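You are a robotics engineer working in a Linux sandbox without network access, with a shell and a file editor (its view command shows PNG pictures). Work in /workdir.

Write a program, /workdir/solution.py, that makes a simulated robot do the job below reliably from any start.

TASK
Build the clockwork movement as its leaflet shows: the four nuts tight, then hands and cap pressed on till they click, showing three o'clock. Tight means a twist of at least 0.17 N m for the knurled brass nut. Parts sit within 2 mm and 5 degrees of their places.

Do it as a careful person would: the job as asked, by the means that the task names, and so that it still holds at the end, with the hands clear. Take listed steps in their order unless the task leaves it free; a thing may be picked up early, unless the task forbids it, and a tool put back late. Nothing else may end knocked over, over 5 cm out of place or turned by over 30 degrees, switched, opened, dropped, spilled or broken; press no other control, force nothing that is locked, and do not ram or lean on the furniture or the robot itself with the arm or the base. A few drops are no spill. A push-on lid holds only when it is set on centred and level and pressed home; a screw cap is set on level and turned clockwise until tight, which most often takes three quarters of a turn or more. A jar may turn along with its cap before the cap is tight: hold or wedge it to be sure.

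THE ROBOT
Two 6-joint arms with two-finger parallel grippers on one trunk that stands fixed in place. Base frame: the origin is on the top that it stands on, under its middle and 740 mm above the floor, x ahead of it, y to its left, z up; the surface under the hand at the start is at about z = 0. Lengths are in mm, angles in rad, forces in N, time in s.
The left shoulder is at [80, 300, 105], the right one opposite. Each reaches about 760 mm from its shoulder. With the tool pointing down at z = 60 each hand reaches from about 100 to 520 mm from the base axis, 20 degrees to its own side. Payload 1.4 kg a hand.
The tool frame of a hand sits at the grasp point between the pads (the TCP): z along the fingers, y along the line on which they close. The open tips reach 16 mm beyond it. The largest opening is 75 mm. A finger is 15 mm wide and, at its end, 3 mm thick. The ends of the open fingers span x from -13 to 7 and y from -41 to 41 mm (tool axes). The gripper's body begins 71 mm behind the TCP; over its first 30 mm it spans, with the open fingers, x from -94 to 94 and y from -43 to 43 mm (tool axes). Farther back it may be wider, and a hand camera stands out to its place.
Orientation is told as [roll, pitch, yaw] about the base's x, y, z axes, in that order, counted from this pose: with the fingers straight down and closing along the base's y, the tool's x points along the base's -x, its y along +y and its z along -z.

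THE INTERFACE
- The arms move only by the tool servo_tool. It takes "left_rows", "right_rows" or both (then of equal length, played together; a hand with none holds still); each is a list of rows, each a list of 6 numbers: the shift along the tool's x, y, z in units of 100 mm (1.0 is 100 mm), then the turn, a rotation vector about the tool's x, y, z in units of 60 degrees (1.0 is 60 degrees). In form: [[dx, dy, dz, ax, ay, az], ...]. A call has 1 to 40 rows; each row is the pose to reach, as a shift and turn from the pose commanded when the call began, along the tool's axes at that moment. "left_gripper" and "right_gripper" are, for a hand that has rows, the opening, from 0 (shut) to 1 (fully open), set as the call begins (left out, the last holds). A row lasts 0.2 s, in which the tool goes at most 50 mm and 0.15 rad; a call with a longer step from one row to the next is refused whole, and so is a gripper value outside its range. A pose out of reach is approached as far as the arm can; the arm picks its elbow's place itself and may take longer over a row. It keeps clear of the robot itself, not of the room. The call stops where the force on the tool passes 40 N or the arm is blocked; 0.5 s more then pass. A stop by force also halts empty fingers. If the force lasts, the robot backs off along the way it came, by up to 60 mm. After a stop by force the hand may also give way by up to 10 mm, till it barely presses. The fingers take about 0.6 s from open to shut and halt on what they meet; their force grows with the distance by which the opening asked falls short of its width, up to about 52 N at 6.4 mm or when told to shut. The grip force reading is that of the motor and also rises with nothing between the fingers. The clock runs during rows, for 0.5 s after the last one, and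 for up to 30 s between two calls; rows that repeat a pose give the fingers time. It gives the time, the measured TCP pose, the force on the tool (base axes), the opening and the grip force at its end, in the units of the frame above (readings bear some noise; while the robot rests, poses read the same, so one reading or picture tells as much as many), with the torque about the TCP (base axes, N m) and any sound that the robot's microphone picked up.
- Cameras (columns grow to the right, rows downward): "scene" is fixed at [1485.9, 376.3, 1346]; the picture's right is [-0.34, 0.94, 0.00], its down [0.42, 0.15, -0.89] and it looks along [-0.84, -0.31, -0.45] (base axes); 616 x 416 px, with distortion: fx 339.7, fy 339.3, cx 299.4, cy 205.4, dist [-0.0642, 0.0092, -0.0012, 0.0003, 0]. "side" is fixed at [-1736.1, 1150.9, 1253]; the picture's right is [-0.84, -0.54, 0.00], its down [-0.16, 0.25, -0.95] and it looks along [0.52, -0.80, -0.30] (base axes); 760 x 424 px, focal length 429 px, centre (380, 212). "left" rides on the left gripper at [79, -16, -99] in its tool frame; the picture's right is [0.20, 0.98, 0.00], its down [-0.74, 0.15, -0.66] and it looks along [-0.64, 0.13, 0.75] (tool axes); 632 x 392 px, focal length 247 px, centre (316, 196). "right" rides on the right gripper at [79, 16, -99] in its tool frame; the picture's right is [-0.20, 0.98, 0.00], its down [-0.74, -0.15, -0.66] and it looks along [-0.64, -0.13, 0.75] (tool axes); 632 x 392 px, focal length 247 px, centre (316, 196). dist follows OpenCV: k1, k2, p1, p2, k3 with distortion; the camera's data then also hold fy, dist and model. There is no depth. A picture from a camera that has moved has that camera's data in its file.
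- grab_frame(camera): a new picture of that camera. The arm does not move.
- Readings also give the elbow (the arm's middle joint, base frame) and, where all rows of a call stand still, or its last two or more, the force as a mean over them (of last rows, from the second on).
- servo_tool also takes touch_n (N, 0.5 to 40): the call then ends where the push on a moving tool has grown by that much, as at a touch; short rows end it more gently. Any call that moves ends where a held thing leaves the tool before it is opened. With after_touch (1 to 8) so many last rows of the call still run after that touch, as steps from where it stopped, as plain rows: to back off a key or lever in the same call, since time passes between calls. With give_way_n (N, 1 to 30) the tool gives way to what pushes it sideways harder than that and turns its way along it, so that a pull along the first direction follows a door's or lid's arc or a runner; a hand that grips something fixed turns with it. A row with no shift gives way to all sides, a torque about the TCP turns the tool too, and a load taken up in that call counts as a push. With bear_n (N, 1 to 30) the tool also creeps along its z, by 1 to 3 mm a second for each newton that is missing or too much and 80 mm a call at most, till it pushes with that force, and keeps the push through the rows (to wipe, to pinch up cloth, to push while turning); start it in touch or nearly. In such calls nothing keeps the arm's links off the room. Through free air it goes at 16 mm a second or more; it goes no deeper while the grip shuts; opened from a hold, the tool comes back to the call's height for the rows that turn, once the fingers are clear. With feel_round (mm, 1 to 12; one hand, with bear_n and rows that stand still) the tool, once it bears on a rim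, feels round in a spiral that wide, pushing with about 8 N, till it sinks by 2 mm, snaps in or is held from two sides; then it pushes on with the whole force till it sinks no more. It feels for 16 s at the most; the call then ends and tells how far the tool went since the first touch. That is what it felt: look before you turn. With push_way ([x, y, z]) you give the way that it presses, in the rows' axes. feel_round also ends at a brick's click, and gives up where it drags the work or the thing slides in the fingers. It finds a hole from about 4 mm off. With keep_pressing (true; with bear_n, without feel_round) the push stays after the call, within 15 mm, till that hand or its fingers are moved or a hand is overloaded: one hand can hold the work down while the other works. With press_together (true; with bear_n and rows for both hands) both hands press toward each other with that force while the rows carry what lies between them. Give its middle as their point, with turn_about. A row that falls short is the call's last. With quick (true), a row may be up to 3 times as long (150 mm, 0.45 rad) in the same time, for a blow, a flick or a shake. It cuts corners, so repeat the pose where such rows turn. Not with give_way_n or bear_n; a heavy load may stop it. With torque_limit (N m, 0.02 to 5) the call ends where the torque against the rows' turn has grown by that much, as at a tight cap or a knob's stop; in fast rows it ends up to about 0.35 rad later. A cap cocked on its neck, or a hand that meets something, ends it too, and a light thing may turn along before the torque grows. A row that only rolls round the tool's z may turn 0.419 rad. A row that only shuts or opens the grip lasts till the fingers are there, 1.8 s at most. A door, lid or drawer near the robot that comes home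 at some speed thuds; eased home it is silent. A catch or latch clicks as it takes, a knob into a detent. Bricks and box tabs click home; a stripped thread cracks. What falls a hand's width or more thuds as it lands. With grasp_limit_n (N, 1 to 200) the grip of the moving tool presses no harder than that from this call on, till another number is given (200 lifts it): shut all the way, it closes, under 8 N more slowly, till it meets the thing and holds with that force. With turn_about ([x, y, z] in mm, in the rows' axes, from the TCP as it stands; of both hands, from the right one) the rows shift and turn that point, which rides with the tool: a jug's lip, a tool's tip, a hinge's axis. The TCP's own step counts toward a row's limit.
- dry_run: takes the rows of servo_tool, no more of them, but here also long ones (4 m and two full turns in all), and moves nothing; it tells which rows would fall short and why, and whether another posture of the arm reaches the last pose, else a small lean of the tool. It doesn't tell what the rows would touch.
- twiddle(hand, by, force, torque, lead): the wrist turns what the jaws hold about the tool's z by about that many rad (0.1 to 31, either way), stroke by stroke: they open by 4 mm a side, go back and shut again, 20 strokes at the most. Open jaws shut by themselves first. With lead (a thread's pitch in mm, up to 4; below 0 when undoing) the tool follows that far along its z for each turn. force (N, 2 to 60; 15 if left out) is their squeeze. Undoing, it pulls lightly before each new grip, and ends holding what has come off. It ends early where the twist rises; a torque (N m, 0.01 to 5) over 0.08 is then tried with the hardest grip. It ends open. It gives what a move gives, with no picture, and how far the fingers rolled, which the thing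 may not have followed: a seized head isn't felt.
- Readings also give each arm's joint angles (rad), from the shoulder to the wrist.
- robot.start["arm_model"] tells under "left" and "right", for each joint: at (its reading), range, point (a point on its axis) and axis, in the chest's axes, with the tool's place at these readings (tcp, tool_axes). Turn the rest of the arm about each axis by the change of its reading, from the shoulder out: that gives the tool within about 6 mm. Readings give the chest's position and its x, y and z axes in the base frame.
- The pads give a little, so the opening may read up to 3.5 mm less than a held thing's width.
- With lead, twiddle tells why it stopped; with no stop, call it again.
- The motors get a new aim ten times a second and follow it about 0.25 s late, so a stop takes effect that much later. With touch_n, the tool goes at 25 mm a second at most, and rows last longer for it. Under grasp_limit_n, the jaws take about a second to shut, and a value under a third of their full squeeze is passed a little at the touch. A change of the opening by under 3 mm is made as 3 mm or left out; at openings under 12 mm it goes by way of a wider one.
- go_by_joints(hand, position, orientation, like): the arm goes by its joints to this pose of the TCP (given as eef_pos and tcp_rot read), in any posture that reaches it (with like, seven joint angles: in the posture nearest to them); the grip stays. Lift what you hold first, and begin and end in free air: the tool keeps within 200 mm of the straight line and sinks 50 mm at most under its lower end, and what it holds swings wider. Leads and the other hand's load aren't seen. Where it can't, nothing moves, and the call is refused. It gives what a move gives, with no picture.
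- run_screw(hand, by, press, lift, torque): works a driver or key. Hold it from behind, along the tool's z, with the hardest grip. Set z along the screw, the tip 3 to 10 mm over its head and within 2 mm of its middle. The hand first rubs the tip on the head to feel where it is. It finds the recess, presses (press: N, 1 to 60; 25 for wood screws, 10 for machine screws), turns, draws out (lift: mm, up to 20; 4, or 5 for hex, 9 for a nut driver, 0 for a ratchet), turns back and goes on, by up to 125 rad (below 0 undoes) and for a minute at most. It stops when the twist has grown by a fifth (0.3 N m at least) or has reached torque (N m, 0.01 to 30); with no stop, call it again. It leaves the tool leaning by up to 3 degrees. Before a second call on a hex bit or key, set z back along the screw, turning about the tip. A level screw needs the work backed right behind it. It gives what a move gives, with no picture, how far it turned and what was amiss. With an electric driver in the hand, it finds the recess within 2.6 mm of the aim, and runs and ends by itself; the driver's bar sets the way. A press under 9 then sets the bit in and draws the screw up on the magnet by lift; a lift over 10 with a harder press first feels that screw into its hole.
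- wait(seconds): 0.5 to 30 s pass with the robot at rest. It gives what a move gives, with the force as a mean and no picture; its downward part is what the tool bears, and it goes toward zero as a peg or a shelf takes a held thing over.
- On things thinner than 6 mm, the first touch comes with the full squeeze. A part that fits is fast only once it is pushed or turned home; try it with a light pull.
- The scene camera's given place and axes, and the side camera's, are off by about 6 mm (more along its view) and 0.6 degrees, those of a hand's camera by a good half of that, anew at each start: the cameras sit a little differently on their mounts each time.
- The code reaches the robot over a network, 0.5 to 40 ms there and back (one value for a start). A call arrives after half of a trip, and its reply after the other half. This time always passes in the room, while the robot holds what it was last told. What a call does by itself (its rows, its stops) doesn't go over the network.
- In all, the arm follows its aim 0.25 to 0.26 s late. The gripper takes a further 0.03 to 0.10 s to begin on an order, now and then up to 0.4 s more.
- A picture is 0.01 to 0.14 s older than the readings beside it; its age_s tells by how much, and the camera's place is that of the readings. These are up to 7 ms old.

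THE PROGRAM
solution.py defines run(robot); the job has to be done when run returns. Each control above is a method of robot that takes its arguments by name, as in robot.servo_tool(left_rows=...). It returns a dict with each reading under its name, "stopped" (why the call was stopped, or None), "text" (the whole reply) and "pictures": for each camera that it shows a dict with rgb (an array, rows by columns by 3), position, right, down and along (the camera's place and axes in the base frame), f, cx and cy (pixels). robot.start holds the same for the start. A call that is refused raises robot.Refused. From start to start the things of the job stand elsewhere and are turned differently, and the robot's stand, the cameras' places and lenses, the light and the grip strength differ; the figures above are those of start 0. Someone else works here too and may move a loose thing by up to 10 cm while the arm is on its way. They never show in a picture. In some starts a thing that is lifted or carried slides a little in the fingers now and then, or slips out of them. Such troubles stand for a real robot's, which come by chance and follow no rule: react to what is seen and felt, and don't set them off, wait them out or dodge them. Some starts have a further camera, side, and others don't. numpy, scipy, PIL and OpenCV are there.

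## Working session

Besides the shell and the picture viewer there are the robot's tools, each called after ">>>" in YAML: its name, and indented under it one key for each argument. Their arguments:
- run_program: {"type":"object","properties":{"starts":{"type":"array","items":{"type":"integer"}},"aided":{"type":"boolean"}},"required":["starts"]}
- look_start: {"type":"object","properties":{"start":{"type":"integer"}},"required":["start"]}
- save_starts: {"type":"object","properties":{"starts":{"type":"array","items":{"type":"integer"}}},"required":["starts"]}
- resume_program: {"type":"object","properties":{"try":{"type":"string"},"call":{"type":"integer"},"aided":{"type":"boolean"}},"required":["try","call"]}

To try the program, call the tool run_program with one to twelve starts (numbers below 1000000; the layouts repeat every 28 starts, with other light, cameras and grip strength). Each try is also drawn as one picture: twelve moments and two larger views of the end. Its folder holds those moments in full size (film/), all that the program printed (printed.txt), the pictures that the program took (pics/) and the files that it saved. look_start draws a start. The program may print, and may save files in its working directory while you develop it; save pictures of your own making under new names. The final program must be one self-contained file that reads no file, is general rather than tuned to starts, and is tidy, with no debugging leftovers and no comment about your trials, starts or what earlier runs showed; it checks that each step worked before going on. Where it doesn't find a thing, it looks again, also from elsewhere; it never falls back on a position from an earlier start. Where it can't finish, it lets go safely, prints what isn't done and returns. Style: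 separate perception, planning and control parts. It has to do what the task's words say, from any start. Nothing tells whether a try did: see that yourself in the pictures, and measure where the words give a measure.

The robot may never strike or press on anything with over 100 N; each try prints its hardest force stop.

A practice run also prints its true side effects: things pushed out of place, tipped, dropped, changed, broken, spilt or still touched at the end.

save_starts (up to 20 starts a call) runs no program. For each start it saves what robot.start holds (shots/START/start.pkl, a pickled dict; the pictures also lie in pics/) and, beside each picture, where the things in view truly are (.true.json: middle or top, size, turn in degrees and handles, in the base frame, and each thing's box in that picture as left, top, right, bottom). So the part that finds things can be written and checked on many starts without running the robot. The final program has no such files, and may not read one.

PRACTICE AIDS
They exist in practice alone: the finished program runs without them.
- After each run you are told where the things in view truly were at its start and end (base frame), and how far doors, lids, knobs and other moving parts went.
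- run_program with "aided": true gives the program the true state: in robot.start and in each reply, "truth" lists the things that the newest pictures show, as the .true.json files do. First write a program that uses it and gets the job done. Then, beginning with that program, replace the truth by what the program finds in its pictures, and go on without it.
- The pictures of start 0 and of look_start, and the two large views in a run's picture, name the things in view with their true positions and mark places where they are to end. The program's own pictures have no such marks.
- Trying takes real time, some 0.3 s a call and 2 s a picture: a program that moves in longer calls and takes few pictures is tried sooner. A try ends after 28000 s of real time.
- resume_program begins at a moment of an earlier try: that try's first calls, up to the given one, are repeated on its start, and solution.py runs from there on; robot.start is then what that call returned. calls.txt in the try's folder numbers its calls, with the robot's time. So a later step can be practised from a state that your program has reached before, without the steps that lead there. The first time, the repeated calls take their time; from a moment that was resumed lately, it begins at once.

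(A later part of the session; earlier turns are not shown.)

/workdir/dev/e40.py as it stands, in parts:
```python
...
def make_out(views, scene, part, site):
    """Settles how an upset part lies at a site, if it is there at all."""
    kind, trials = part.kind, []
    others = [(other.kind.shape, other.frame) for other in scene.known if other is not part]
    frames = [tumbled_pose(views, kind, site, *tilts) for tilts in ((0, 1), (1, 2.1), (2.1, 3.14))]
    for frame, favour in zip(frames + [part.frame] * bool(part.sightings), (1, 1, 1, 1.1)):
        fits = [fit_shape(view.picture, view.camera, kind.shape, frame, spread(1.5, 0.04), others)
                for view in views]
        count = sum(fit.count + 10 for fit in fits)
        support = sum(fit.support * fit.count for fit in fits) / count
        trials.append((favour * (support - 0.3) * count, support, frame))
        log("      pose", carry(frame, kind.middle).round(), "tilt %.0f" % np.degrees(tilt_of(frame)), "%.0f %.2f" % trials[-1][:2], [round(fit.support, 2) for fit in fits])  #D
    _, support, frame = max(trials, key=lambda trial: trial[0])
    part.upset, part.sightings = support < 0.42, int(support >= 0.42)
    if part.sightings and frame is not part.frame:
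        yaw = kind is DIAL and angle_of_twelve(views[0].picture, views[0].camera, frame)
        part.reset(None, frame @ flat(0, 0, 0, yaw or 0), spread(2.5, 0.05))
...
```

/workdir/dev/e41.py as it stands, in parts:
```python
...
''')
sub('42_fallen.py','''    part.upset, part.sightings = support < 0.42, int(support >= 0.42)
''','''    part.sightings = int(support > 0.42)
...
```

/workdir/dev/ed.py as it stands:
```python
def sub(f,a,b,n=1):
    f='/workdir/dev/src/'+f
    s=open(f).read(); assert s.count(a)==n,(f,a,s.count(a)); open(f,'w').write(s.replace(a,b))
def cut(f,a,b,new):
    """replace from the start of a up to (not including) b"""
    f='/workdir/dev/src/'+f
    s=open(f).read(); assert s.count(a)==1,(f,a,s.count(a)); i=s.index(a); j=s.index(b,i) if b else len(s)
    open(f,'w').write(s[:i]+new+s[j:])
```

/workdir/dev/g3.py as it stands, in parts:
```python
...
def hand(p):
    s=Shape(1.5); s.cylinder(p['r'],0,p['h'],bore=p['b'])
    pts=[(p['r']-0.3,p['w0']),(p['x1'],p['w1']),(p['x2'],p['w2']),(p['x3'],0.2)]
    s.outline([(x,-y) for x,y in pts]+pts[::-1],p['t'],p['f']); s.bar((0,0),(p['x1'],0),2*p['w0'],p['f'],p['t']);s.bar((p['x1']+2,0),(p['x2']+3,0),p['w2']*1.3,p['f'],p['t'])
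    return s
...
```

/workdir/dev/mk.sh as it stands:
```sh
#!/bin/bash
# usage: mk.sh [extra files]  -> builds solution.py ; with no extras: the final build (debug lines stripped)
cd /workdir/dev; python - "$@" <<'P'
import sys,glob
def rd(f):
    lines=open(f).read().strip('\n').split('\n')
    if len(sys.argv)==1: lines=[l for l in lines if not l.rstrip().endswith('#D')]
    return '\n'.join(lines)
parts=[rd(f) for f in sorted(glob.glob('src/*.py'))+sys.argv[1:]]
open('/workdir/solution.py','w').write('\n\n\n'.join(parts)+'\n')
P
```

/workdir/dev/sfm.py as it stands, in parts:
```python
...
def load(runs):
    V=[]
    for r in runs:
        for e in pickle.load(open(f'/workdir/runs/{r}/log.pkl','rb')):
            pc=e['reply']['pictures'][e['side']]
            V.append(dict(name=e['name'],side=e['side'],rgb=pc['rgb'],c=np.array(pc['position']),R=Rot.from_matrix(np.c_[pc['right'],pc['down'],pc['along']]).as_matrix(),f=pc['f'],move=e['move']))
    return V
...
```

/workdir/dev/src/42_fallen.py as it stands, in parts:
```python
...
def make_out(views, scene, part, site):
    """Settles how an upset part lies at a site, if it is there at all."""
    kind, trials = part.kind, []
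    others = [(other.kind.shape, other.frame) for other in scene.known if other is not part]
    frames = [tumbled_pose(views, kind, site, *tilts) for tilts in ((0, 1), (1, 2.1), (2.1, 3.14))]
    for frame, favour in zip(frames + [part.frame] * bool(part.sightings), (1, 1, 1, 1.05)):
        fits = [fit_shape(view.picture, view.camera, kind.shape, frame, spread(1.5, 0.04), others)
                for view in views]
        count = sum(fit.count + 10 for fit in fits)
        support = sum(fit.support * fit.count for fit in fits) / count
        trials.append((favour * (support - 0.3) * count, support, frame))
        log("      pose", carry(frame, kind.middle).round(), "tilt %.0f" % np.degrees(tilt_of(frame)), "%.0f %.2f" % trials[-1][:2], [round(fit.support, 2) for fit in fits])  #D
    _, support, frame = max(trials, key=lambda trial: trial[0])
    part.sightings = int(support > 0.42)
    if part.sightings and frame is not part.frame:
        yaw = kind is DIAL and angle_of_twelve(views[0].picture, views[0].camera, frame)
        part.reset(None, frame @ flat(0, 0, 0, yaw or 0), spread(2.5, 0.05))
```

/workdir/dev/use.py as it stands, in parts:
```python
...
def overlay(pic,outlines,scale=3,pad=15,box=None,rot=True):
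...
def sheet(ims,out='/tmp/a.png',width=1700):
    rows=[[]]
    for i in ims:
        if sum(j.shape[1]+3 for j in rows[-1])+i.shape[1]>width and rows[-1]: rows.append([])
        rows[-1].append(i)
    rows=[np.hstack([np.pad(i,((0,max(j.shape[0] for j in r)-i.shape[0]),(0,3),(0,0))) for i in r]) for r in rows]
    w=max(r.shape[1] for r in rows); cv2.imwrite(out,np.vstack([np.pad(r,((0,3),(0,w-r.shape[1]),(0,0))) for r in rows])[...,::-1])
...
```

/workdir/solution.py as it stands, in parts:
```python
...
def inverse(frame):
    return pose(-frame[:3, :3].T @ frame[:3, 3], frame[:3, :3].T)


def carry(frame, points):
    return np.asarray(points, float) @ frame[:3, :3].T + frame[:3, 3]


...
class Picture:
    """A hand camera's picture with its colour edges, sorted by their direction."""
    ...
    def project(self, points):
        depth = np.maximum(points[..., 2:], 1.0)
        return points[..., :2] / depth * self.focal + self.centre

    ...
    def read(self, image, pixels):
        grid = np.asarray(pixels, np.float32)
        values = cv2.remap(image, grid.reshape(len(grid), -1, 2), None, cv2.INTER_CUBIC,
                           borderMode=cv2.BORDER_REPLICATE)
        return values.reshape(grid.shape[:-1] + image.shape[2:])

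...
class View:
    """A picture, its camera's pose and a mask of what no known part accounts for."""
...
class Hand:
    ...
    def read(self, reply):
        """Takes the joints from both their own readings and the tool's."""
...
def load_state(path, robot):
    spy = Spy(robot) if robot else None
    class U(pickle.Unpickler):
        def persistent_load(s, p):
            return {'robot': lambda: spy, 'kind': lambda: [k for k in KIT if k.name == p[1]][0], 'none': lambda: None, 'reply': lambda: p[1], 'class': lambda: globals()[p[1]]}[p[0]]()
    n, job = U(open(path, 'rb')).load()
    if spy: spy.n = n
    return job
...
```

```bash
cd /workdir/runs; for d in 037*; do echo == $d; grep -E "GRIP|DROPPED|FOUND|MISHAP|site|pose|Error|Impasse|FINISHED|  ! call|width" $d/log.txt | cut -c1-150; done
```

```text
== 037_start241
GRIP nut left  room 9.0 lean 9/9 score 15.5 30
    width 23.4 [  0.5   0.4   0.3 |  0.0   0.3   0.2]
DROPPED nut tilt 1.20 48
MISHAP 48 dropped on purpose
      pose [240. -72.   6.] tilt 5 255 0.77 [0.87, 0.86, 0.81, 0.86, 0.81]
      pose [240. -72.   6.] tilt 5 253 0.76 [0.87, 0.86, 0.81, 0.85, 0.81]
      pose [240. -73.  11.] tilt 179 146 0.48 [0.53, 0.51, 0.49, 0.51, 0.49]
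      pose [240. -73.   5.] tilt 0 283 0.77 [0.89, 0.87, 0.82, 0.86, 0.81]
FOUND nut 1 est [240. -73.   5.] tilt 0 true ([250.0, -73.0, 7.0], 0) 83
GRIP nut left  room 9.0 lean 9/9 score 15.4 91
    width 23.4 [ -0.2  -0.3  -0.8 |  0.1   0.1  -0.0]
DROPPED nut tilt 1.12 107
MISHAP 107 dropped on purpose
    site [180. -68.  16.] 0.59
    site [184. -80.  40.] 0.33
    site [260. -80.  10.] 0.28
      pose [181. -66.  13.] tilt 91 211 0.60 [0.65, 0.51, 0.61, 0.78, 0.73]
      pose [181. -66.  13.] tilt 90 212 0.60 [0.65, 0.51, 0.61, 0.78, 0.73]
      pose [181. -66.  12.] tilt 92 213 0.61 [0.65, 0.52, 0.62, 0.79, 0.73]
FOUND nut 1 est [181. -66.  12.] tilt 92 true ([192.0, -67.0, 13.0], 90) 143
GRIP nut right ASIDE room 6.6 lean 42/37 score 7.2 tilt 92 -> 14 tip [4. 1. 5.] 143
    width 23.4 [ -0.3  -0.6  -1.0 |  0.3   0.1  -0.0]
      pose [199. -90.   6.] tilt 5 277 0.81 [0.9, 0.89, 0.88, 0.89, 0.87]
      pose [200. -90.   6.] tilt 6 273 0.80 [0.9, 0.9, 0.88, 0.88, 0.85]
      pose [199. -90.  11.] tilt 175 167 0.50 [0.54, 0.52, 0.53, 0.53, 0.53]
      pose [199. -90.   6.] tilt 0 308 0.81 [0.91, 0.9, 0.88, 0.89, 0.88]
FOUND nut 1 est [199. -90.   6.] tilt 0 true ([210.0, -90.0, 7.0], 0) 202
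GRIP cap left  room 5.9 lean 5/4 score 12.7 204
    width 14.0 [ -0.8  -0.5  -0.8 |  0.2   0.0  -0.0]
DROPPED cap tilt 1.07 218
MISHAP 218 dropped on purpose
      pose [260. -79.   4.] tilt 5 132 0.67 [0.83, 0.8, 0.83, 0.68, 0.79]
      pose [260. -79.   4.] tilt 2 132 0.67 [0.82, 0.79, 0.82, 0.7, 0.81]
      pose [260. -79.   6.] tilt 174 93 0.51 [0.6, 0.53, 0.57, 0.53, 0.64]
      pose [260. -79.   4.] tilt 0 145 0.67 [0.82, 0.8, 0.82, 0.7, 0.79]
FOUND cap 1 est [260. -79.   4.] tilt 0 true ([270.0, -78.0, 6.0], 0) 254
GRIP nut left  room 9.0 lean 0/1 score 17.0 265
    width 23.0 [  0.0  -0.2  -0.9 |  0.0  -0.1  -0.1]
DROPPED nut tilt 1.03 281
MISHAP 281 dropped on purpose
      pose [170. -68.   7.] tilt 22 249 0.74 [0.86, 0.85, 0.83, 0.77, 0.79]
      pose [170. -67.   7.] tilt 21 247 0.74 [0.84, 0.86, 0.83, 0.77, 0.79]
      pose [169. -67.  13.] tilt 157 132 0.46 [0.45, 0.49, 0.48, 0.51, 0.52]
      pose [169. -67.   7.] tilt 0 155 0.56 [0.64, 0.72, 0.75, 0.52, 0.45]
FOUND nut 1 est [170. -68.   7.] tilt 22 true ([180.0, -67.0, 9.0], 20) 317
GRIP nut left ASIDE room 6.5 lean 14/14 score 12.4 tilt 22 -> 0 tip [1. 2. 5.] 317
    width 23.8 [ -0.1  -0.3   0.4 | -0.1  -0.3   0.1]
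      pose [169.  -9.   7.] tilt 4 273 0.80 [0.9, 0.9, 0.88, 0.87, 0.86]
      pose [170.  -9.   6.] tilt 6 272 0.80 [0.9, 0.9, 0.88, 0.87, 0.86]
      pose [169.  -9.  11.] tilt 179 166 0.50 [0.54, 0.54, 0.53, 0.53, 0.52]
      pose [170.  -9.   5.] tilt 0 304 0.81 [0.91, 0.91, 0.89, 0.87, 0.86]
FOUND nut 1 est [170.  -9.   5.] tilt 0 true ([179.0, -9.0, 7.0], 0) 370
FINISHED
== 037_start245
GRIP nut left  room 9.0 lean 5/4 score 16.6 36
    width 23.4 [ -0.1  -0.0  -1.1 |  0.1  -0.1  -0.3]
DROPPED nut tilt 1.04 52
MISHAP 52 dropped on purpose
      pose [268. -53.   4.] tilt 6 225 0.71 [0.83, 0.82, 0.76, 0.76, 0.75]
      pose [268. -53.   8.] tilt 179 288 0.65 [0.72, 0.72, 0.65, 0.69, 0.65]
      pose [268. -53.   8.] tilt 178 292 0.65 [0.73, 0.72, 0.65, 0.68, 0.67]
      pose [268. -53.   3.] tilt 0 255 0.73 [0.84, 0.82, 0.78, 0.8, 0.75]
FOUND nut 1 est [268. -53.   8.] tilt 178 true None 88
GRIP nut right ASIDE room 6.5 lean 40/40 score 7.7 tilt 178 -> 102 tip [-3. -2.  8.] 88
    width 23.0 [ -0.7  -0.4   0.2 | -0.1  -0.1  -0.3]
      pose [204. -83.  12.] tilt 91 219 0.62 [0.78, 0.71, 0.74, 0.58, 0.62]
      pose [204. -83.  13.] tilt 89 222 0.62 [0.78, 0.71, 0.73, 0.59, 0.62]
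      pose [203. -83.  13.] tilt 89 221 0.62 [0.78, 0.72, 0.73, 0.58, 0.61]
      pose [204. -84.   5.] tilt 0 18 0.33 [0.4, 0.35, 0.25, 0.34, 0.48]
FOUND nut 1 est [204. -83.  13.] tilt 89 true ([199.0, -87.0, 13.0], 90) 143
GRIP nut right ASIDE room 6.5 lean 35/41 score 7.7 tilt 89 -> 14 tip [ 0. -0.  4.] 162
    width 23.4 [ -1.1   0.5  -0.6 | -0.1   0.1  -0.0]
      ! call 173 stopped in row 5 (right hand): the held thing left the tool; the commanded pose is now the measured one []
MISHAP 173 stopped in row 5 (right hand): the held thing left the tool; the commanded pose is now the measured one
      pose [213. -94.   6.] tilt 7 260 0.78 [0.89, 0.92, 0.82, 0.83, 0.82]
      pose [213. -94.   6.] tilt 3 267 0.79 [0.91, 0.93, 0.83, 0.84, 0.83]
      pose [212. -94.  11.] tilt 180 151 0.48 [0.53, 0.55, 0.48, 0.5, 0.49]
      pose [212. -94.   5.] tilt 0 298 0.80 [0.91, 0.93, 0.84, 0.86, 0.85]
FOUND nut 1 est [212. -94.   5.] tilt 0 true ([209.0, -99.0, 7.0], 0) 206
GRIP nut left  room 9.0 lean 5/4 score 16.6 213
    width 23.4 [ -1.0  -0.8  -1.6 |  0.1   0.2   0.0]
DROPPED nut tilt 0.95 229
MISHAP 229 dropped on purpose
      pose [282. -84.   4.] tilt 6 207 0.69 [0.78, 0.79, 0.73, 0.75, 0.74]
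      pose [281. -83.   8.] tilt 177 270 0.63 [0.67, 0.69, 0.66, 0.68, 0.64]
      pose [281. -84.   8.] tilt 177 269 0.63 [0.67, 0.68, 0.67, 0.68, 0.64]
      pose [281. -84.   3.] tilt 0 230 0.70 [0.78, 0.79, 0.74, 0.77, 0.75]
FOUND nut 1 est [281. -83.   8.] tilt 177 true ([278.0, -92.0, 7.0], 180) 265
GRIP nut right ASIDE room 6.5 lean 40/36 score 7.3 tilt 177 -> 102 tip [-4.  0.  7.] 265
    width 23.4 [ -1.3   0.4  -1.4 |  0.2   0.2   0.1]
      pose [233. -47.  13.] tilt 88 224 0.63 [0.77, 0.79, 0.71, 0.57, 0.63]
      pose [234. -48.  12.] tilt 90 223 0.63 [0.77, 0.78, 0.7, 0.57, 0.62]
      pose [234. -47.  12.] tilt 90 222 0.63 [0.77, 0.78, 0.7, 0.57, 0.62]
      pose [233. -47.   6.] tilt 0 22 0.34 [0.4, 0.38, 0.25, 0.37, 0.44]
FOUND nut 1 est [233. -47.  13.] tilt 88 true ([230.0, -53.0, 13.0], 90) 321
GRIP nut left ASIDE room 6.5 lean 38/37 score 8.0 tilt 88 -> 14 tip [0. 0. 4.] 321
    width 23.8 [ -0.5   2.8  -2.1 |  0.3   0.1   0.3]
      pose [185. -49.   6.] tilt 3 272 0.80 [0.91, 0.89, 0.88, 0.87, 0.85]
      pose [185. -50.   6.] tilt 5 271 0.80 [0.9, 0.88, 0.87, 0.87, 0.85]
      pose [185. -50.  12.] tilt 177 157 0.49 [0.53, 0.52, 0.52, 0.52, 0.51]
      pose [185. -50.   6.] tilt 0 301 0.80 [0.91, 0.89, 0.88, 0.87, 0.85]
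FOUND nut 1 est [185. -50.   6.] tilt 0 true ([182.0, -55.0, 7.0], 0) 383
GRIP cap left  room 5.8 lean 5/4 score 13.1 385
    width 14.4 [  0.3  -0.0   1.2 | -0.5  -0.0   0.1]
DROPPED cap tilt 0.96 402
MISHAP 402 dropped on purpose
      pose [224. -74.   4.] tilt 1 156 0.72 [0.93, 0.91, 0.82, 0.69, 0.81]
      pose [224. -74.   4.] tilt 2 157 0.72 [0.92, 0.91, 0.82, 0.69, 0.81]
      pose [223. -74.   6.] tilt 178 125 0.57 [0.73, 0.7, 0.62, 0.54, 0.59]
      pose [223. -74.   4.] tilt 0 173 0.73 [0.93, 0.91, 0.84, 0.7, 0.81]
FOUND cap 1 est [223. -74.   4.] tilt 0 true ([220.0, -80.0, 6.0], 0) 437
GRIP nut left  room 9.0 lean 0/0 score 17.2 439
    width 23.4 [  0.3  -0.2  -0.1 | -0.0   0.4   0.0]
DROPPED nut tilt 1.12 456
MISHAP 456 dropped on purpose
      pose [272. -63.   6.] tilt 6 267 0.79 [0.89, 0.91, 0.82, 0.87, 0.85]
      pose [273. -63.   6.] tilt 6 267 0.79 [0.9, 0.91, 0.82, 0.86, 0.85]
      pose [272. -64.  11.] tilt 176 151 0.48 [0.52, 0.53, 0.49, 0.51, 0.51]
      pose [272. -64.   5.] tilt 0 298 0.80 [0.91, 0.92, 0.82, 0.87, 0.87]
FOUND nut 1 est [272. -64.   5.] tilt 0 true ([269.0, -71.0, 7.0], 0) 491
FINISHED
```

```bash
cd /workdir/dev; python - <<'E'
from ed import *
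sub('42_fallen.py','(1, 1, 1, 1.1)','(1, 1, 1, 1.05)')
E
sed -i 's/^TILTS = .*/TILTS = (0.6, 1.4)/; s/^PICK = .*/PICK = lambda rng: [*rng.permutation(5)[:3], rng.choice([11, 12]), 13]/' x8.py; ./mk.sh hook.py x8.py
```

```text
(no output)
```

>>> run_program:
  starts: [228,240,246,249]
  aided: true

```text
start 228: the program ran to its end; ended at 768 s after 799 calls; force stops 0; side effects: movement minute is still touched; picture: runs/038_start228/film.png
truly, at the start (base frame, mm): clock back plate middle [307.0, 107.0, 59.0], turned -89.0 degrees; great wheel middle [210.0, 303.0, 37.0], turned -76.0 degrees; minute wheel middle [293.0, 372.0, 37.0], turned -76.0 degrees; small wheel middle [316.0, 281.0, 37.0], turned -76.0 degrees; escape wheel middle [377.0, 391.0, 37.0], turned -76.0 degrees; blue steel anchor middle [398.0, 304.0, 37.0], turned -76.0 degrees; clock front plate middle [338.0, -268.0, 21.0], turned -94.0 degrees; clock dial middle [394.0, -79.0, 6.0], turned -78.0 degrees; plate rest middle [338.0, -268.0, 7.0], turned -94.0 degrees; peg board middle [293.0, 324.0, 15.0], turned -76.0 degrees; wick pin middle [411.0, 487.0, 66.0], turned -90.0 degrees; wick pin block middle [410.0, 510.0, 20.0], turned 0.0 degrees; wick pin middle [412.0, 535.0, 66.0], turned -90.0 degrees; wooden wick bridge middle [260.0, 490.0, 9.0], turned -4.0 degrees; clockwork leaflet middle [574.0, 95.0, 133.0], turned -90.0 degrees; candle mould foot middle [265.0, 635.0, 13.0], turned -90.0 degrees
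truly, at the end (base frame, mm): clock back plate middle [307.0, 107.0, 59.0], turned -89.0 degrees; great wheel middle [360.0, -158.0, 27.0], turned -156.0 degrees; minute wheel middle [293.0, 372.0, 37.0], turned -76.0 degrees; small wheel middle [176.0, -61.0, 27.0], turned 133.0 degrees; escape wheel middle [237.0, -55.0, 27.0], turned 59.0 degrees; blue steel anchor middle [398.0, 304.0, 37.0], turned -76.0 degrees; clock front plate middle [338.0, -269.0, 21.0], turned -94.0 degrees; clock dial middle [394.0, -79.0, 6.0], turned -78.0 degrees; knurled brass nut middle [130.0, -8.0, 7.0], turned -111.0 degrees; knurled brass nut middle [154.0, -124.0, 7.0], turned -81.0 degrees; knurled brass nut middle [208.0, -200.0, 7.0], turned -117.0 degrees; knurled brass nut middle [121.0, -223.0, 7.0], turned -52.0 degrees; long minute hand middle [229.0, -10.0, 19.0], turned -77.0 degrees; domed brass cap middle [165.0, -73.0, 6.0], turned -104.0 degrees; plate rest middle [338.0, -268.0, 7.0], turned -94.0 degrees; peg board middle [292.0, 324.0, 15.0], turned -76.0 degrees

start 240: the program ran to its end; ended at 751 s after 454 calls; force stops 0; side effects: movement hour is still touched; picture: runs/038_start240/film.png
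truly, at the start (base frame, mm): clock back plate middle [312.0, 108.0, 59.0], turned -88.0 degrees; great wheel middle [216.0, 323.0, 37.0], turned -83.0 degrees; minute wheel middle [307.0, 381.0, 37.0], turned -83.0 degrees; small wheel middle [318.0, 288.0, 37.0], turned -83.0 degrees; escape wheel middle [393.0, 389.0, 37.0], turned -83.0 degrees; blue steel anchor middle [402.0, 300.0, 37.0], turned -83.0 degrees; clock front plate middle [407.0, -248.0, 21.0], turned -88.0 degrees; clock dial middle [377.0, -78.0, 6.0], turned -83.0 degrees; plate rest middle [407.0, -248.0, 7.0], turned -88.0 degrees; peg board middle [300.0, 333.0, 15.0], turned -83.0 degrees; wick pin middle [411.0, 487.0, 66.0], turned -90.0 degrees; wick pin block middle [410.0, 510.0, 20.0], turned 0.0 degrees; wick pin middle [412.0, 535.0, 66.0], turned -90.0 degrees; wooden wick bridge middle [260.0, 490.0, 9.0], turned -4.0 degrees; clockwork leaflet middle [574.0, 95.0, 133.0], turned -90.0 degrees; candle mould foot middle [265.0, 635.0, 13.0], turned -90.0 degrees
truly, at the end (base frame, mm): clock back plate middle [312.0, 108.0, 59.0], turned -88.0 degrees; great wheel middle [264.0, -201.0, 27.0], turned 180.0 degrees; minute wheel middle [307.0, 381.0, 37.0], turned -83.0 degrees; small wheel middle [265.0, -61.0, 27.0], turned -90.0 degrees; escape wheel middle [393.0, 389.0, 37.0], turned -83.0 degrees; blue steel anchor middle [195.0, -198.0, 27.0], turned 45.0 degrees; clock front plate middle [407.0, -248.0, 21.0], turned -88.0 degrees; clock dial middle [381.0, -77.0, 6.0], turned -81.0 degrees; knurled brass nut middle [183.0, -98.0, 7.0], turned -120.0 degrees; short hour hand middle [239.0, -141.0, 22.0], turned -92.0 degrees; long minute hand middle [192.0, 12.0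, 4.0], turned -132.0 degrees; plate rest middle [407.0, -248.0, 7.0], turned -88.0 degrees; clockwork leaflet middle [574.0, 95.0, 133.0], turned -90.0 degrees

start 246: the program ran to its end; ended at 861 s after 502 calls; force stops 0; side effects: movement minute is still touched; picture: runs/038_start246/film.png
truly, at the start (base frame, mm): clock back plate middle [302.0, 105.0, 59.0], turned -81.0 degrees; great wheel middle [236.0, 336.0, 37.0], turned -86.0 degrees; minute wheel middle [329.0, 389.0, 37.0], turned -86.0 degrees; small wheel middle [335.0, 295.0, 37.0], turned -86.0 degrees; escape wheel middle [415.0, 393.0, 37.0], turned -86.0 degrees; blue steel anchor middle [420.0, 303.0, 37.0], turned -86.0 degrees; clock front plate middle [383.0, -257.0, 21.0], turned -89.0 degrees; clock dial middle [389.0, -97.0, 6.0], turned -83.0 degrees; plate rest middle [383.0, -257.0, 7.0], turned -89.0 degrees; peg board middle [320.0, 341.0, 15.0], turned -86.0 degrees; wick pin middle [411.0, 487.0, 66.0], turned -90.0 degrees; wick pin block middle [410.0, 510.0, 20.0], turned 0.0 degrees; wick pin middle [412.0, 535.0, 66.0], turned -90.0 degrees; wooden wick bridge middle [260.0, 490.0, 9.0], turned -4.0 degrees; clockwork leaflet middle [574.0, 95.0, 133.0], turned -90.0 degrees; candle mould foot middle [265.0, 635.0, 13.0], turned -90.0 degrees
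truly, at the end (base frame, mm): clock back plate middle [302.0, 105.0, 59.0], turned -81.0 degrees; great wheel middle [248.0, -249.0, 27.0], turned -166.0 degrees; minute wheel middle [316.0, -13.0, 27.0], turned -19.0 degrees; small wheel middle [335.0, 295.0, 37.0], turned -86.0 degrees; escape wheel middle [415.0, 392.0, 37.0], turned -86.0 degrees; blue steel anchor middle [184.0, -203.0, 27.0], turned -2.0 degrees; clock front plate middle [383.0, -257.0, 21.0], turned -89.0 degrees; clock dial middle [390.0, -97.0, 6.0], turned -82.0 degrees; knurled brass nut middle [147.0, 15.0, 7.0], turned -74.0 degrees; knurled brass nut middle [117.0, -32.0, 7.0], turned -70.0 degrees; knurled brass nut middle [180.0, -142.0, 7.0], turned -98.0 degrees; knurled brass nut middle [124.0, -204.0, 7.0], turned -93.0 degrees; short hour hand middle [266.0, -148.0, 5.0], turned -65.0 degrees; long minute hand middle [225.0, -19.0, 18.0], turned -91.0 degrees; domed brass cap middle [193.0, -79.0, 6.0], turned -87.0 degrees; plate rest middle [383.0, -257.0, 7.0], turned -89.0 degrees

start 249: the program ran to its end; ended at 1293 s after 735 calls; force stops 0; side effects: none; picture: runs/038_start249/film.png
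truly, at the start (base frame, mm): clock back plate middle [285.0, 101.0, 59.0], turned -94.0 degrees; great wheel middle [208.0, 325.0, 37.0], turned -87.0 degrees; minute wheel middle [302.0, 377.0, 37.0], turned -87.0 degrees; small wheel middle [307.0, 283.0, 37.0], turned -87.0 degrees; escape wheel middle [388.0, 379.0, 37.0], turned -87.0 degrees; blue steel anchor middle [392.0, 289.0, 37.0], turned -87.0 degrees; clock front plate middle [450.0, -256.0, 21.0], turned -81.0 degrees; clock dial middle [394.0, -79.0, 6.0], turned -78.0 degrees; plate rest middle [450.0, -256.0, 7.0], turned -81.0 degrees; peg board middle [292.0, 329.0, 15.0], turned -87.0 degrees; wick pin middle [411.0, 487.0, 66.0], turned -90.0 degrees; wick pin block middle [410.0, 510.0, 20.0], turned 0.0 degrees; wick pin middle [412.0, 535.0, 66.0], turned -90.0 degrees; wooden wick bridge middle [260.0, 490.0, 9.0], turned -4.0 degrees; clockwork leaflet middle [574.0, 95.0, 133.0], turned -90.0 degrees; candle mould foot middle [265.0, 635.0, 13.0], turned -90.0 degrees
truly, at the end (base frame, mm): clock back plate middle [285.0, 101.0, 59.0], turned -94.0 degrees; great wheel middle [237.0, -283.0, 27.0], turned -127.0 degrees; minute wheel middle [173.0, -11.0, 27.0], turned 142.0 degrees; small wheel middle [307.0, 283.0, 37.0], turned -87.0 degrees; escape wheel middle [171.0, -70.0, 27.0], turned 167.0 degrees; blue steel anchor middle [392.0, 289.0, 37.0], turned -87.0 degrees; clock front plate middle [450.0, -256.0, 21.0], turned -81.0 degrees; clock dial middle [394.0, -79.0, 6.0], turned -78.0 degrees; peg board middle [292.0, 329.0, 15.0], turned -87.0 degrees; wick pin middle [411.0, 487.0, 66.0], turned -90.0 degrees; wooden wick bridge middle [260.0, 490.0, 9.0], turned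 -4.0 degrees; wick pin middle [412.0, 535.0, 66.0], turned -90.0 degrees; wick pin block middle [410.0, 510.0, 20.0], turned 0.0 degrees; candle mould foot middle [265.0, 635.0, 13.0], turned -90.0 degrees; plate rest middle [450.0, -256.0, 7.0], turned -81.0 degrees
```

```bash
cd /workdir/runs; for d in 038*; do echo == $d; grep -E "GRIP|FOUND|MISHAP|site|Error|Impasse|FINISHED|  ! call" $d/log.txt | grep -v "on purpose" | cut -c1-130; done
```

```text
== 038_start228
GRIP small wheel left  room 9.0 lean 5/4 score 15.3 24
    site [ 200. -128.   22.] 0.45
    site [172. -72.   4.] 0.33
    site [ 176. -100.   40.] 0.29
FOUND small wheel 1 est [ 196. -130.   22.] tilt 51 true ([191.0, -133.0, 21.0], 53) 75
GRIP small wheel right ASIDE room 7.0 lean 29/23 score 9.6 tilt 51 -> 0 tip [ 2. -0. 42.] 250
FOUND small wheel 1 est [180. -58.  28.] tilt 0 true ([176.0, -61.0, 27.0], 0) 306
GRIP escape wheel left  room 9.0 lean 9/9 score 15.4 308
    site [168. 100.  34.] 0.31
    site [168. 120.   4.] 0.28
    site [460. -44.  40.] 0.26
FOUND escape wheel 1 est [178. 114.  19.] tilt 69 true ([181.0, 104.0, 16.0], 68) 360
GRIP escape wheel left ASIDE room 6.4 lean 16/14 score 12.0 tilt 69 -> 69 tip [ 3. -0. 48.] 571
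    site [284. -56.  22.] 0.48
    site [304. -36.   4.] 0.28
    site [460. -40.  40.] 0.27
FOUND escape wheel 1 est [282. -55.  19.] tilt 68 true ([282.0, -66.0, 16.0], 68) 626
GRIP escape wheel left ASIDE room 6.7 lean 35/37 score 8.3 tilt 68 -> 0 tip [-2.  3. 47.] 626
      ! call 638 stopped in row 8 (left hand): the held thing left the tool; the commanded pose is now the measured one []
MISHAP 638 stopped in row 8 (left hand): the held thing left the tool; the commanded pose is now the measured one
    site [292. -40.  22.] 0.47
    site [312. -20.   4.] 0.30
    site [460. -40.  40.] 0.27
FOUND escape wheel 1 est [293. -36.  18.] tilt 67 true ([294.0, -50.0, 16.0], 68) 673
GRIP escape wheel left ASIDE room 6.3 lean 22/55 score 4.9 tilt 67 -> 0 tip [ 2. -2. 48.] 673
FOUND escape wheel 1 est [241. -49.  34.] tilt 1 true ([237.0, -55.0, 27.0], 0) 732
GRIP great wheel left  room 9.0 lean 9/9 score 15.6 737
FOUND great wheel 1 est [ 367. -148.   13.] tilt 0 true ([360.0, -158.0, 27.0], 0) 787
GRIP minute hand left  room 4.5 lean 4/4 score 11.7 789
IndexError: list index out of range
== 038_start240
GRIP anchor left  room 9.0 lean 9/9 score 15.6 24
    site [172.   0.  28.] 0.27
    site [160.  44.   4.] 0.21
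    site [216.  12.   4.] 0.15
FOUND anchor 1 est [151.  -1.  14.] tilt 89 true ([149.0, 0.0, 16.0], 90) 76
GRIP anchor right ASIDE room 1.4 lean 39/50 score 0.9 tilt 89 -> 0 tip [-0.  0. 43.] 101
MISHAP 109 the fingers did not close on it
FOUND anchor 3 est [150.  -1.  13.] tilt 91 true ([149.0, 0.0, 16.0], 90) 112
GRIP anchor right ASIDE room 7.0 lean 10/4 score 12.7 tilt 91 -> 91 tip [ 2. -1. 12.] 121
    site [264. -60.  10.] 0.30
    site [180.   4.  16.] 0.24
    site [296. -88.  40.] 0.18
FOUND anchor 1 est [262. -62.  14.] tilt 90 true ([271.0, -57.0, 16.0], 90) 177
GRIP anchor right ASIDE room -0.8 lean 41/50 score -0.9 tilt 90 -> 0 tip [-0.  0. 43.] 177
FOUND anchor 1 est [ 190. -196.   34.] tilt 0 true ([195.0, -198.0, 27.0], 0) 229
GRIP great wheel left  room 9.0 lean 9/9 score 15.8 234
    site [ 304. -136.    4.] 0.48
    site [ 272. -108.   40.] 0.32
    site [ 360. -140.    4.] 0.31
FOUND great wheel 1 est [ 313. -131.   19.] tilt 19 true ([314.0, -136.0, 32.0], 19) 284
GRIP great wheel right ASIDE room 7.0 lean 11/9 score 13.6 tilt 19 -> 0 tip [ 1. -2. 45.] 284
FOUND great wheel 1 est [ 261. -200.   14.] tilt 0 true ([264.0, -201.0, 27.0], 0) 338
GRIP small wheel left  room 9.0 lean 5/4 score 15.2 340
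    site [ 304. -116.   40.] 0.37
    site [324. -96.  10.] 0.32
    site [464. -56.  40.] 0.24
FOUND small wheel 1 est [ 318. -110.   27.] tilt 32 true ([322.0, -111.0, 26.0], 33) 390
GRIP small wheel right ASIDE room 7.0 lean 17/18 score 11.9 tilt 32 -> 0 tip [ 1.  1. 42.] 390
FOUND small wheel 1 est [260. -60.  28.] tilt 0 true ([265.0, -61.0, 27.0], 0) 442
GRIP hour hand left  room 9.0 lean 5/4 score 15.9 444
IndexError: list index out of range
== 038_start246
GRIP great wheel left  room 9.0 lean 5/5 score 15.8 27
FOUND great wheel 1 est [ 257. -245.   14.] tilt 0 true ([248.0, -249.0, 27.0], 0) 79
GRIP anchor left  room 9.0 lean 9/9 score 15.5 81
    site [236. -92.  10.] 0.33
    site [ 272. -116.   40.] 0.16
    site [424. -76.  40.] 0.14
FOUND anchor 1 est [235. -93.  15.] tilt 91 true ([234.0, -91.0, 16.0], 90) 132
GRIP anchor right ASIDE room 7.0 lean 8/1 score 14.1 tilt 91 -> 91 tip [ 2.  1. 12.] 141
    site [ 192. -196.   16.] 0.36
    site [ 204. -240.   40.] 0.16
    site [  92. -280.   34.] 0.15
FOUND anchor 1 est [ 191. -199.   14.] tilt 90 true ([188.0, -196.0, 16.0], 90) 201
GRIP anchor right ASIDE room 7.0 lean 5/2 score 14.6 tilt 90 -> 90 tip [ 2.  1. 12.] 208
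    site [272. -68.  16.] 0.34
    site [248. -24.   4.] 0.17
    site [316. -92.   4.] 0.17
FOUND anchor 1 est [270. -68.  14.] tilt 91 true ([270.0, -67.0, 16.0], 90) 260
GRIP anchor right ASIDE room -0.8 lean 41/50 score -2.0 tilt 91 -> 0 tip [-0. -0. 43.] 260
FOUND anchor 1 est [ 191. -199.   34.] tilt 0 true ([184.0, -203.0, 27.0], 0) 317
GRIP minute wheel left  room 9.0 lean 14/14 score 15.1 319
    site [ 360. -124.   40.] 0.33
    site [ 388. -112.    4.] 0.28
    site [196. -76.   4.] 0.25
FOUND minute wheel 1 est [ 361. -131.   24.] tilt 131 true ([357.0, -133.0, 22.0], 129) 371
GRIP minute wheel left ASIDE room 3.3 lean 35/46 score 3.0 tilt 131 -> 53 tip [ 1. -1. 50.] 371
    site [268. -72.  16.] 0.49
    site [288. -32.   4.] 0.29
    site [232. -88.  40.] 0.28
FOUND minute wheel 1 est [271. -73.  21.] tilt 39 true ([268.0, -79.0, 25.0], 38) 433
GRIP minute wheel right ASIDE room 7.0 lean 21/18 score 11.1 tilt 39 -> 0 tip [ 2.  2. 46.] 433
FOUND minute wheel 1 est [321.  -9.  22.] tilt 0 true ([316.0, -13.0, 27.0], 0) 490
GRIP minute hand left  room 9.0 lean 3/4 score 16.4 492
IndexError: list index out of range
== 038_start249
GRIP escape wheel left  room 9.0 lean 5/4 score 15.8 24
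    site [116.  52.  22.] 0.37
    site [96. 72.  4.] 0.32
    site [116.  24.  40.] 0.23
FOUND escape wheel 1 est [107.  51.  21.] tilt 66 true ([111.0, 59.0, 16.0], 68) 76
GRIP escape wheel right ASIDE room 6.6 lean 34/32 score 8.6 tilt 66 -> 0 tip [-3.  2. 47.] 85
FOUND escape wheel 1 est [171. -69.  34.] tilt 0 true ([171.0, -70.0, 27.0], 0) 141
GRIP great wheel left  room 9.0 lean 5/4 score 15.3 154
FOUND great wheel 1 est [ 243. -279.   14.] tilt 0 true ([238.0, -282.0, 27.0], 0) 204
GRIP minute wheel left  room 9.0 lean 14/13 score 15.0 206
    site [ 272. -184.   16.] 0.44
    site [ 244. -212.   40.] 0.27
    site [ 304. -152.    4.] 0.25
FOUND minute wheel 1 est [ 275. -181.   21.] tilt 38 true ([274.0, -186.0, 25.0], 38) 256
GRIP minute wheel right ASIDE room 7.0 lean 22/18 score 11.5 tilt 38 -> 0 tip [ 3. -2. 46.] 256
FOUND minute wheel 1 est [171.  -9.  23.] tilt 1 true ([173.0, -11.0, 27.0], 0) 310
GRIP hour hand left  room 9.0 lean 5/4 score 15.5 312
FOUND hour hand 1 est [ 163. -228.    4.] tilt 0 true ([152.0, -234.0, 5.0], 0) 366
GRIP cap left  room 9.0 lean 4/4 score 16.5 368
    site [200. -80.  10.] 0.58
    site [196. -68.  28.] 0.25
    site [204. -92.  28.] 0.23
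    site [200. -80.   4.] 0.62
    site [200. -80.  28.] 0.39
    site [ 396. -240.   16.] 0.25
    site [356.  56.   4.] 0.20
    site [384. 128.  94.] 0.18
    site [344.  64.  22.] 0.17
    site [200. -80.  10.] 0.63
    site [200. -88.  34.] 0.38
    site [ 204. -116.   34.] 0.23
FOUND cap 1 est [200. -79.   5.] tilt 0 true ([200.0, -80.0, 7.0], 87) 733
FINISHED
```

```bash
cd /workdir/runs; awk '/GRIP cap/{f=1} f' 038_start249/log.txt | grep -E "pose|site|CKPT v|\+cap" | cut -c1-130 | head -42; ls 038_start249/views*; cat ../dev/use.py | sed -n '/^def overlay/,$p'
```

```text
MISHAP 384 dropped on purpose
    look 392 right dia 0.65/178/4|!!minhan 0.41/131/115|houhan 0.54/116/9|minwhe 0.67/107/1|escwhe 0.49/150/1|nut 0.78/100/4|nut 0
CKPT v419 call 419
      pose [200. -79.   5.] tilt 9 31 0.38 [0.47, 0.56, 0.44, 0.36, 0.39]
      pose [200. -79.   6.] tilt 7 29 0.38 [0.47, 0.52, 0.44, 0.36, 0.4]
      pose [201. -79.   8.] tilt 173 28 0.36 [0.41, 0.44, 0.39, 0.37, 0.41]
      pose [201. -80.   4.] tilt 0 28 0.37 [0.49, 0.52, 0.44, 0.34, 0.39]
    site [200. -80.  10.] 0.58
    site [196. -68.  28.] 0.25
    site [204. -92.  28.] 0.23
CKPT v434 call 434
      pose [201. -79.   6.] tilt 10 25 0.37 [0.54, 0.41, 0.48, 0.35, 0.39]
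      pose [200. -79.   6.] tilt 11 27 0.38 [0.58, 0.42, 0.47, 0.35, 0.38]
      pose [201. -79.   8.] tilt 172 25 0.36 [0.51, 0.37, 0.4, 0.35, 0.38]
CKPT v449 call 449
      pose [200. -79.   6.] tilt 8 33 0.39 [0.64, 0.52, 0.43, 0.37, 0.38]
      pose [201. -78.   6.] tilt 13 31 0.39 [0.56, 0.51, 0.41, 0.39, 0.4]
      pose [201. -80.   9.] tilt 173 22 0.35 [0.55, 0.41, 0.36, 0.37, 0.31]
CKPT v465 call 465
      pose [201. -79.   6.] tilt 5 20 0.36 [0.51, 0.51, 0.45, 0.33, 0.34]
      pose [200. -79.   6.] tilt 6 16 0.35 [0.4, 0.52, 0.43, 0.36, 0.35]
      pose [200. -79.   6.] tilt 12 19 0.36 [0.42, 0.46, 0.46, 0.36, 0.4]
    look 477 right bacpla 0.55/653/2|fropla 0.62/549/1|dia 0.72/179/1|!!minhan 0.41/131/96|minwhe 0.52/228/2|escwhe 0.49/153/1|nut
CKPT v498 call 498
      pose [200. -79.   5.] tilt 10 23 0.36 [0.54, 0.42, 0.44, 0.35, 0.38]
      pose [200. -79.   6.] tilt 10 8 0.32 [0.44, 0.42, 0.44, 0.31, 0.28]
      pose [201. -79.   8.] tilt 172 3 0.31 [0.36, 0.36, 0.34, 0.33, 0.33]
      pose [201. -79.   4.] tilt 0 15 0.34 [0.4, 0.49, 0.4, 0.41, 0.3]
    site [200. -80.   4.] 0.62
    site [200. -80.  28.] 0.39
    site [ 396. -240.   16.] 0.25
CKPT v513 call 513
      pose [200. -79.   6.] tilt 11 24 0.37 [0.46, 0.46, 0.44, 0.38, 0.42]
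      pose [200. -79.   6.] tilt 8 27 0.38 [0.54, 0.41, 0.46, 0.37, 0.44]
      pose [200. -79.   9.] tilt 173 21 0.35 [0.53, 0.34, 0.36, 0.37, 0.38]
CKPT v529 call 529
      pose [200. -79.   6.] tilt 6 28 0.38 [0.54, 0.55, 0.48, 0.38, 0.38]
      pose [200. -79.   6.] tilt 9 19 0.36 [0.38, 0.54, 0.46, 0.35, 0.42]
      pose [200. -80.   9.] tilt 173 13 0.33 [0.41, 0.47, 0.36, 0.35, 0.34]
CKPT v545 call 545
      pose [ 405. -234.    7.] tilt 88 -12 0.27 [0.52, 0.24, 0.18, 0.18, 0.59]
      pose [ 407. -236.   10.] tilt 68 -19 0.25 [0.29, 0.31, 0.22, 0.19, 0.46]
038_start249/views141.pkl
038_start249/views204.pkl
038_start249/views256.pkl
038_start249/views310.pkl
038_start249/views366.pkl
038_start249/views419.pkl
038_start249/views434.pkl
038_start249/views449.pkl
038_start249/views465.pkl
038_start249/views498.pkl
038_start249/views513.pkl
038_start249/views529.pkl
038_start249/views545.pkl
038_start249/views576.pkl
038_start249/views590.pkl
038_start249/views605.pkl
038_start249/views621.pkl
038_start249/views656.pkl
038_start249/views671.pkl
038_start249/views686.pkl
038_start249/views702.pkl
038_start249/views733.pkl
038_start249/views76.pkl
def overlay(pic,outlines,scale=3,pad=15,box=None,rot=True):
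    px=np.concatenate([o.pixels for o in outlines]) if outlines else np.zeros((0,2))
    if box is None:
        if len(px)==0: box=(0,0,632,392)
        else: box=(max(0,int(px[:,0].min())-pad),max(0,int(px[:,1].min())-pad),min(632,int(px[:,0].max())+pad),min(392,int(px[:,1].max())+pad))
    x0,y0,x1,y1=box
    if scale>20: scale=scale/max(x1-x0,y1-y0)
    im=cv2.resize(pic.rgb[y0:y1,x0:x1],None,fx=scale,fy=scale,interpolation=cv2.INTER_CUBIC)
    for k,o in enumerate(outlines):
        for p,n in zip(o.pixels,o.normals):
            c=(p-[x0,y0]+0.5)*scale-0.5; t=np.array([-n[1],n[0]])*1.5
            cv2.line(im,tuple(np.rint((c-t)*8).astype(int).tolist()),tuple(np.rint((c+t)*8).astype(int).tolist()),[(0,255,255),(255,0,255),(0,255,0),(255,0,0)][k%4],1,cv2.LINE_AA,3)
    return im[::-1,::-1].copy() if rot else im
def sheet(ims,out='/tmp/a.png',width=1700):
    rows=[[]]
    for i in ims:
        if sum(j.shape[1]+3 for j in rows[-1])+i.shape[1]>width and rows[-1]: rows.append([])
        rows[-1].append(i)
    rows=[np.hstack([np.pad(i,((0,max(j.shape[0] for j in r)-i.shape[0]),(0,3),(0,0))) for i in r]) for r in rows]
    w=max(r.shape[1] for r in rows); cv2.imwrite(out,np.vstack([np.pad(r,((0,3),(0,w-r.shape[1]),(0,0))) for r in rows])[...,::-1])
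def label(im,t): cv2.putText(im,str(t),(3,14),0,0.5,(255,255,255),3); cv2.putText(im,str(t),(3,14),0,0.5,(160,0,160),1); return im
NAMES={'back plate':'clock back plate','anchor':'blue steel anchor','front plate':'clock front plate','dial':'clock dial','nut':'knurled brass nut','hour hand':'short hour hand','minute hand':'long minute hand','cap':'domed brass cap'}
def truth(n):
    T={}
    for f in glob.glob('/workdir/shots/%d/pics/*.true.json'%(n%28)):
        for t in json.load(open(f))['things']: T[(t['name'],tuple(t['centre']))]=t
    return list(T.values())
```

```bash
cd /workdir/dev; cat > t39.py <<'E'
exec(open('/workdir/solution.py').read())
exec('def overlay'+open('use.py').read().split('def overlay')[1])
def log(*a): print(*a)
def load_views(run,n):
    job=load_state('/workdir/runs/%s/ck_v%d.pkl'%(run,n),None); V,k,site,T=pickle.load(open('/workdir/runs/%s/views%d.pkl'%(run,n),'rb'))
    part=job.scene.parts[k]; views=[]
    for rgb,blind,cam in V:
        class S: pass
        s=S(); s.picture=Picture(dict(rgb=rgb,f=247,cx=316,cy=196)); s.picture.blind=blind; s.hand=S(); s.hand.camera=S(); s.hand.camera.frame=cam
        views.append(View(s,set(job.scene.known)-{part}))
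    return job,part,site,views,T
def boxed(v,site,r=20):
    c=np.rint(v.picture.project(carry(inverse(v.camera),site))).astype(int); return (c[0]-r,c[1]-r,c[0]+r,c[1]+r)
if __name__=='__main__':
    ims=[]
    for run,n in (('038_start249',419),('038_start249',449),('037_start245',437)):
        job,part,site,views,T=load_views(run,n)
        for v in views: ims.append(overlay(v.picture,[],250,box=boxed(v,site)))
    sheet(ims,width=1280)
E
python t39.py; grep -h -o '"f": [0-9.]*' /workdir/runs/038_start249/pics/0[12]0*.json /workdir/runs/037_start245/pics/0[12]0*.json
```

```text
"f": 246.9grep: /workdir/runs/037_start245/pics/0[12]0*.json: No such file or directory
```

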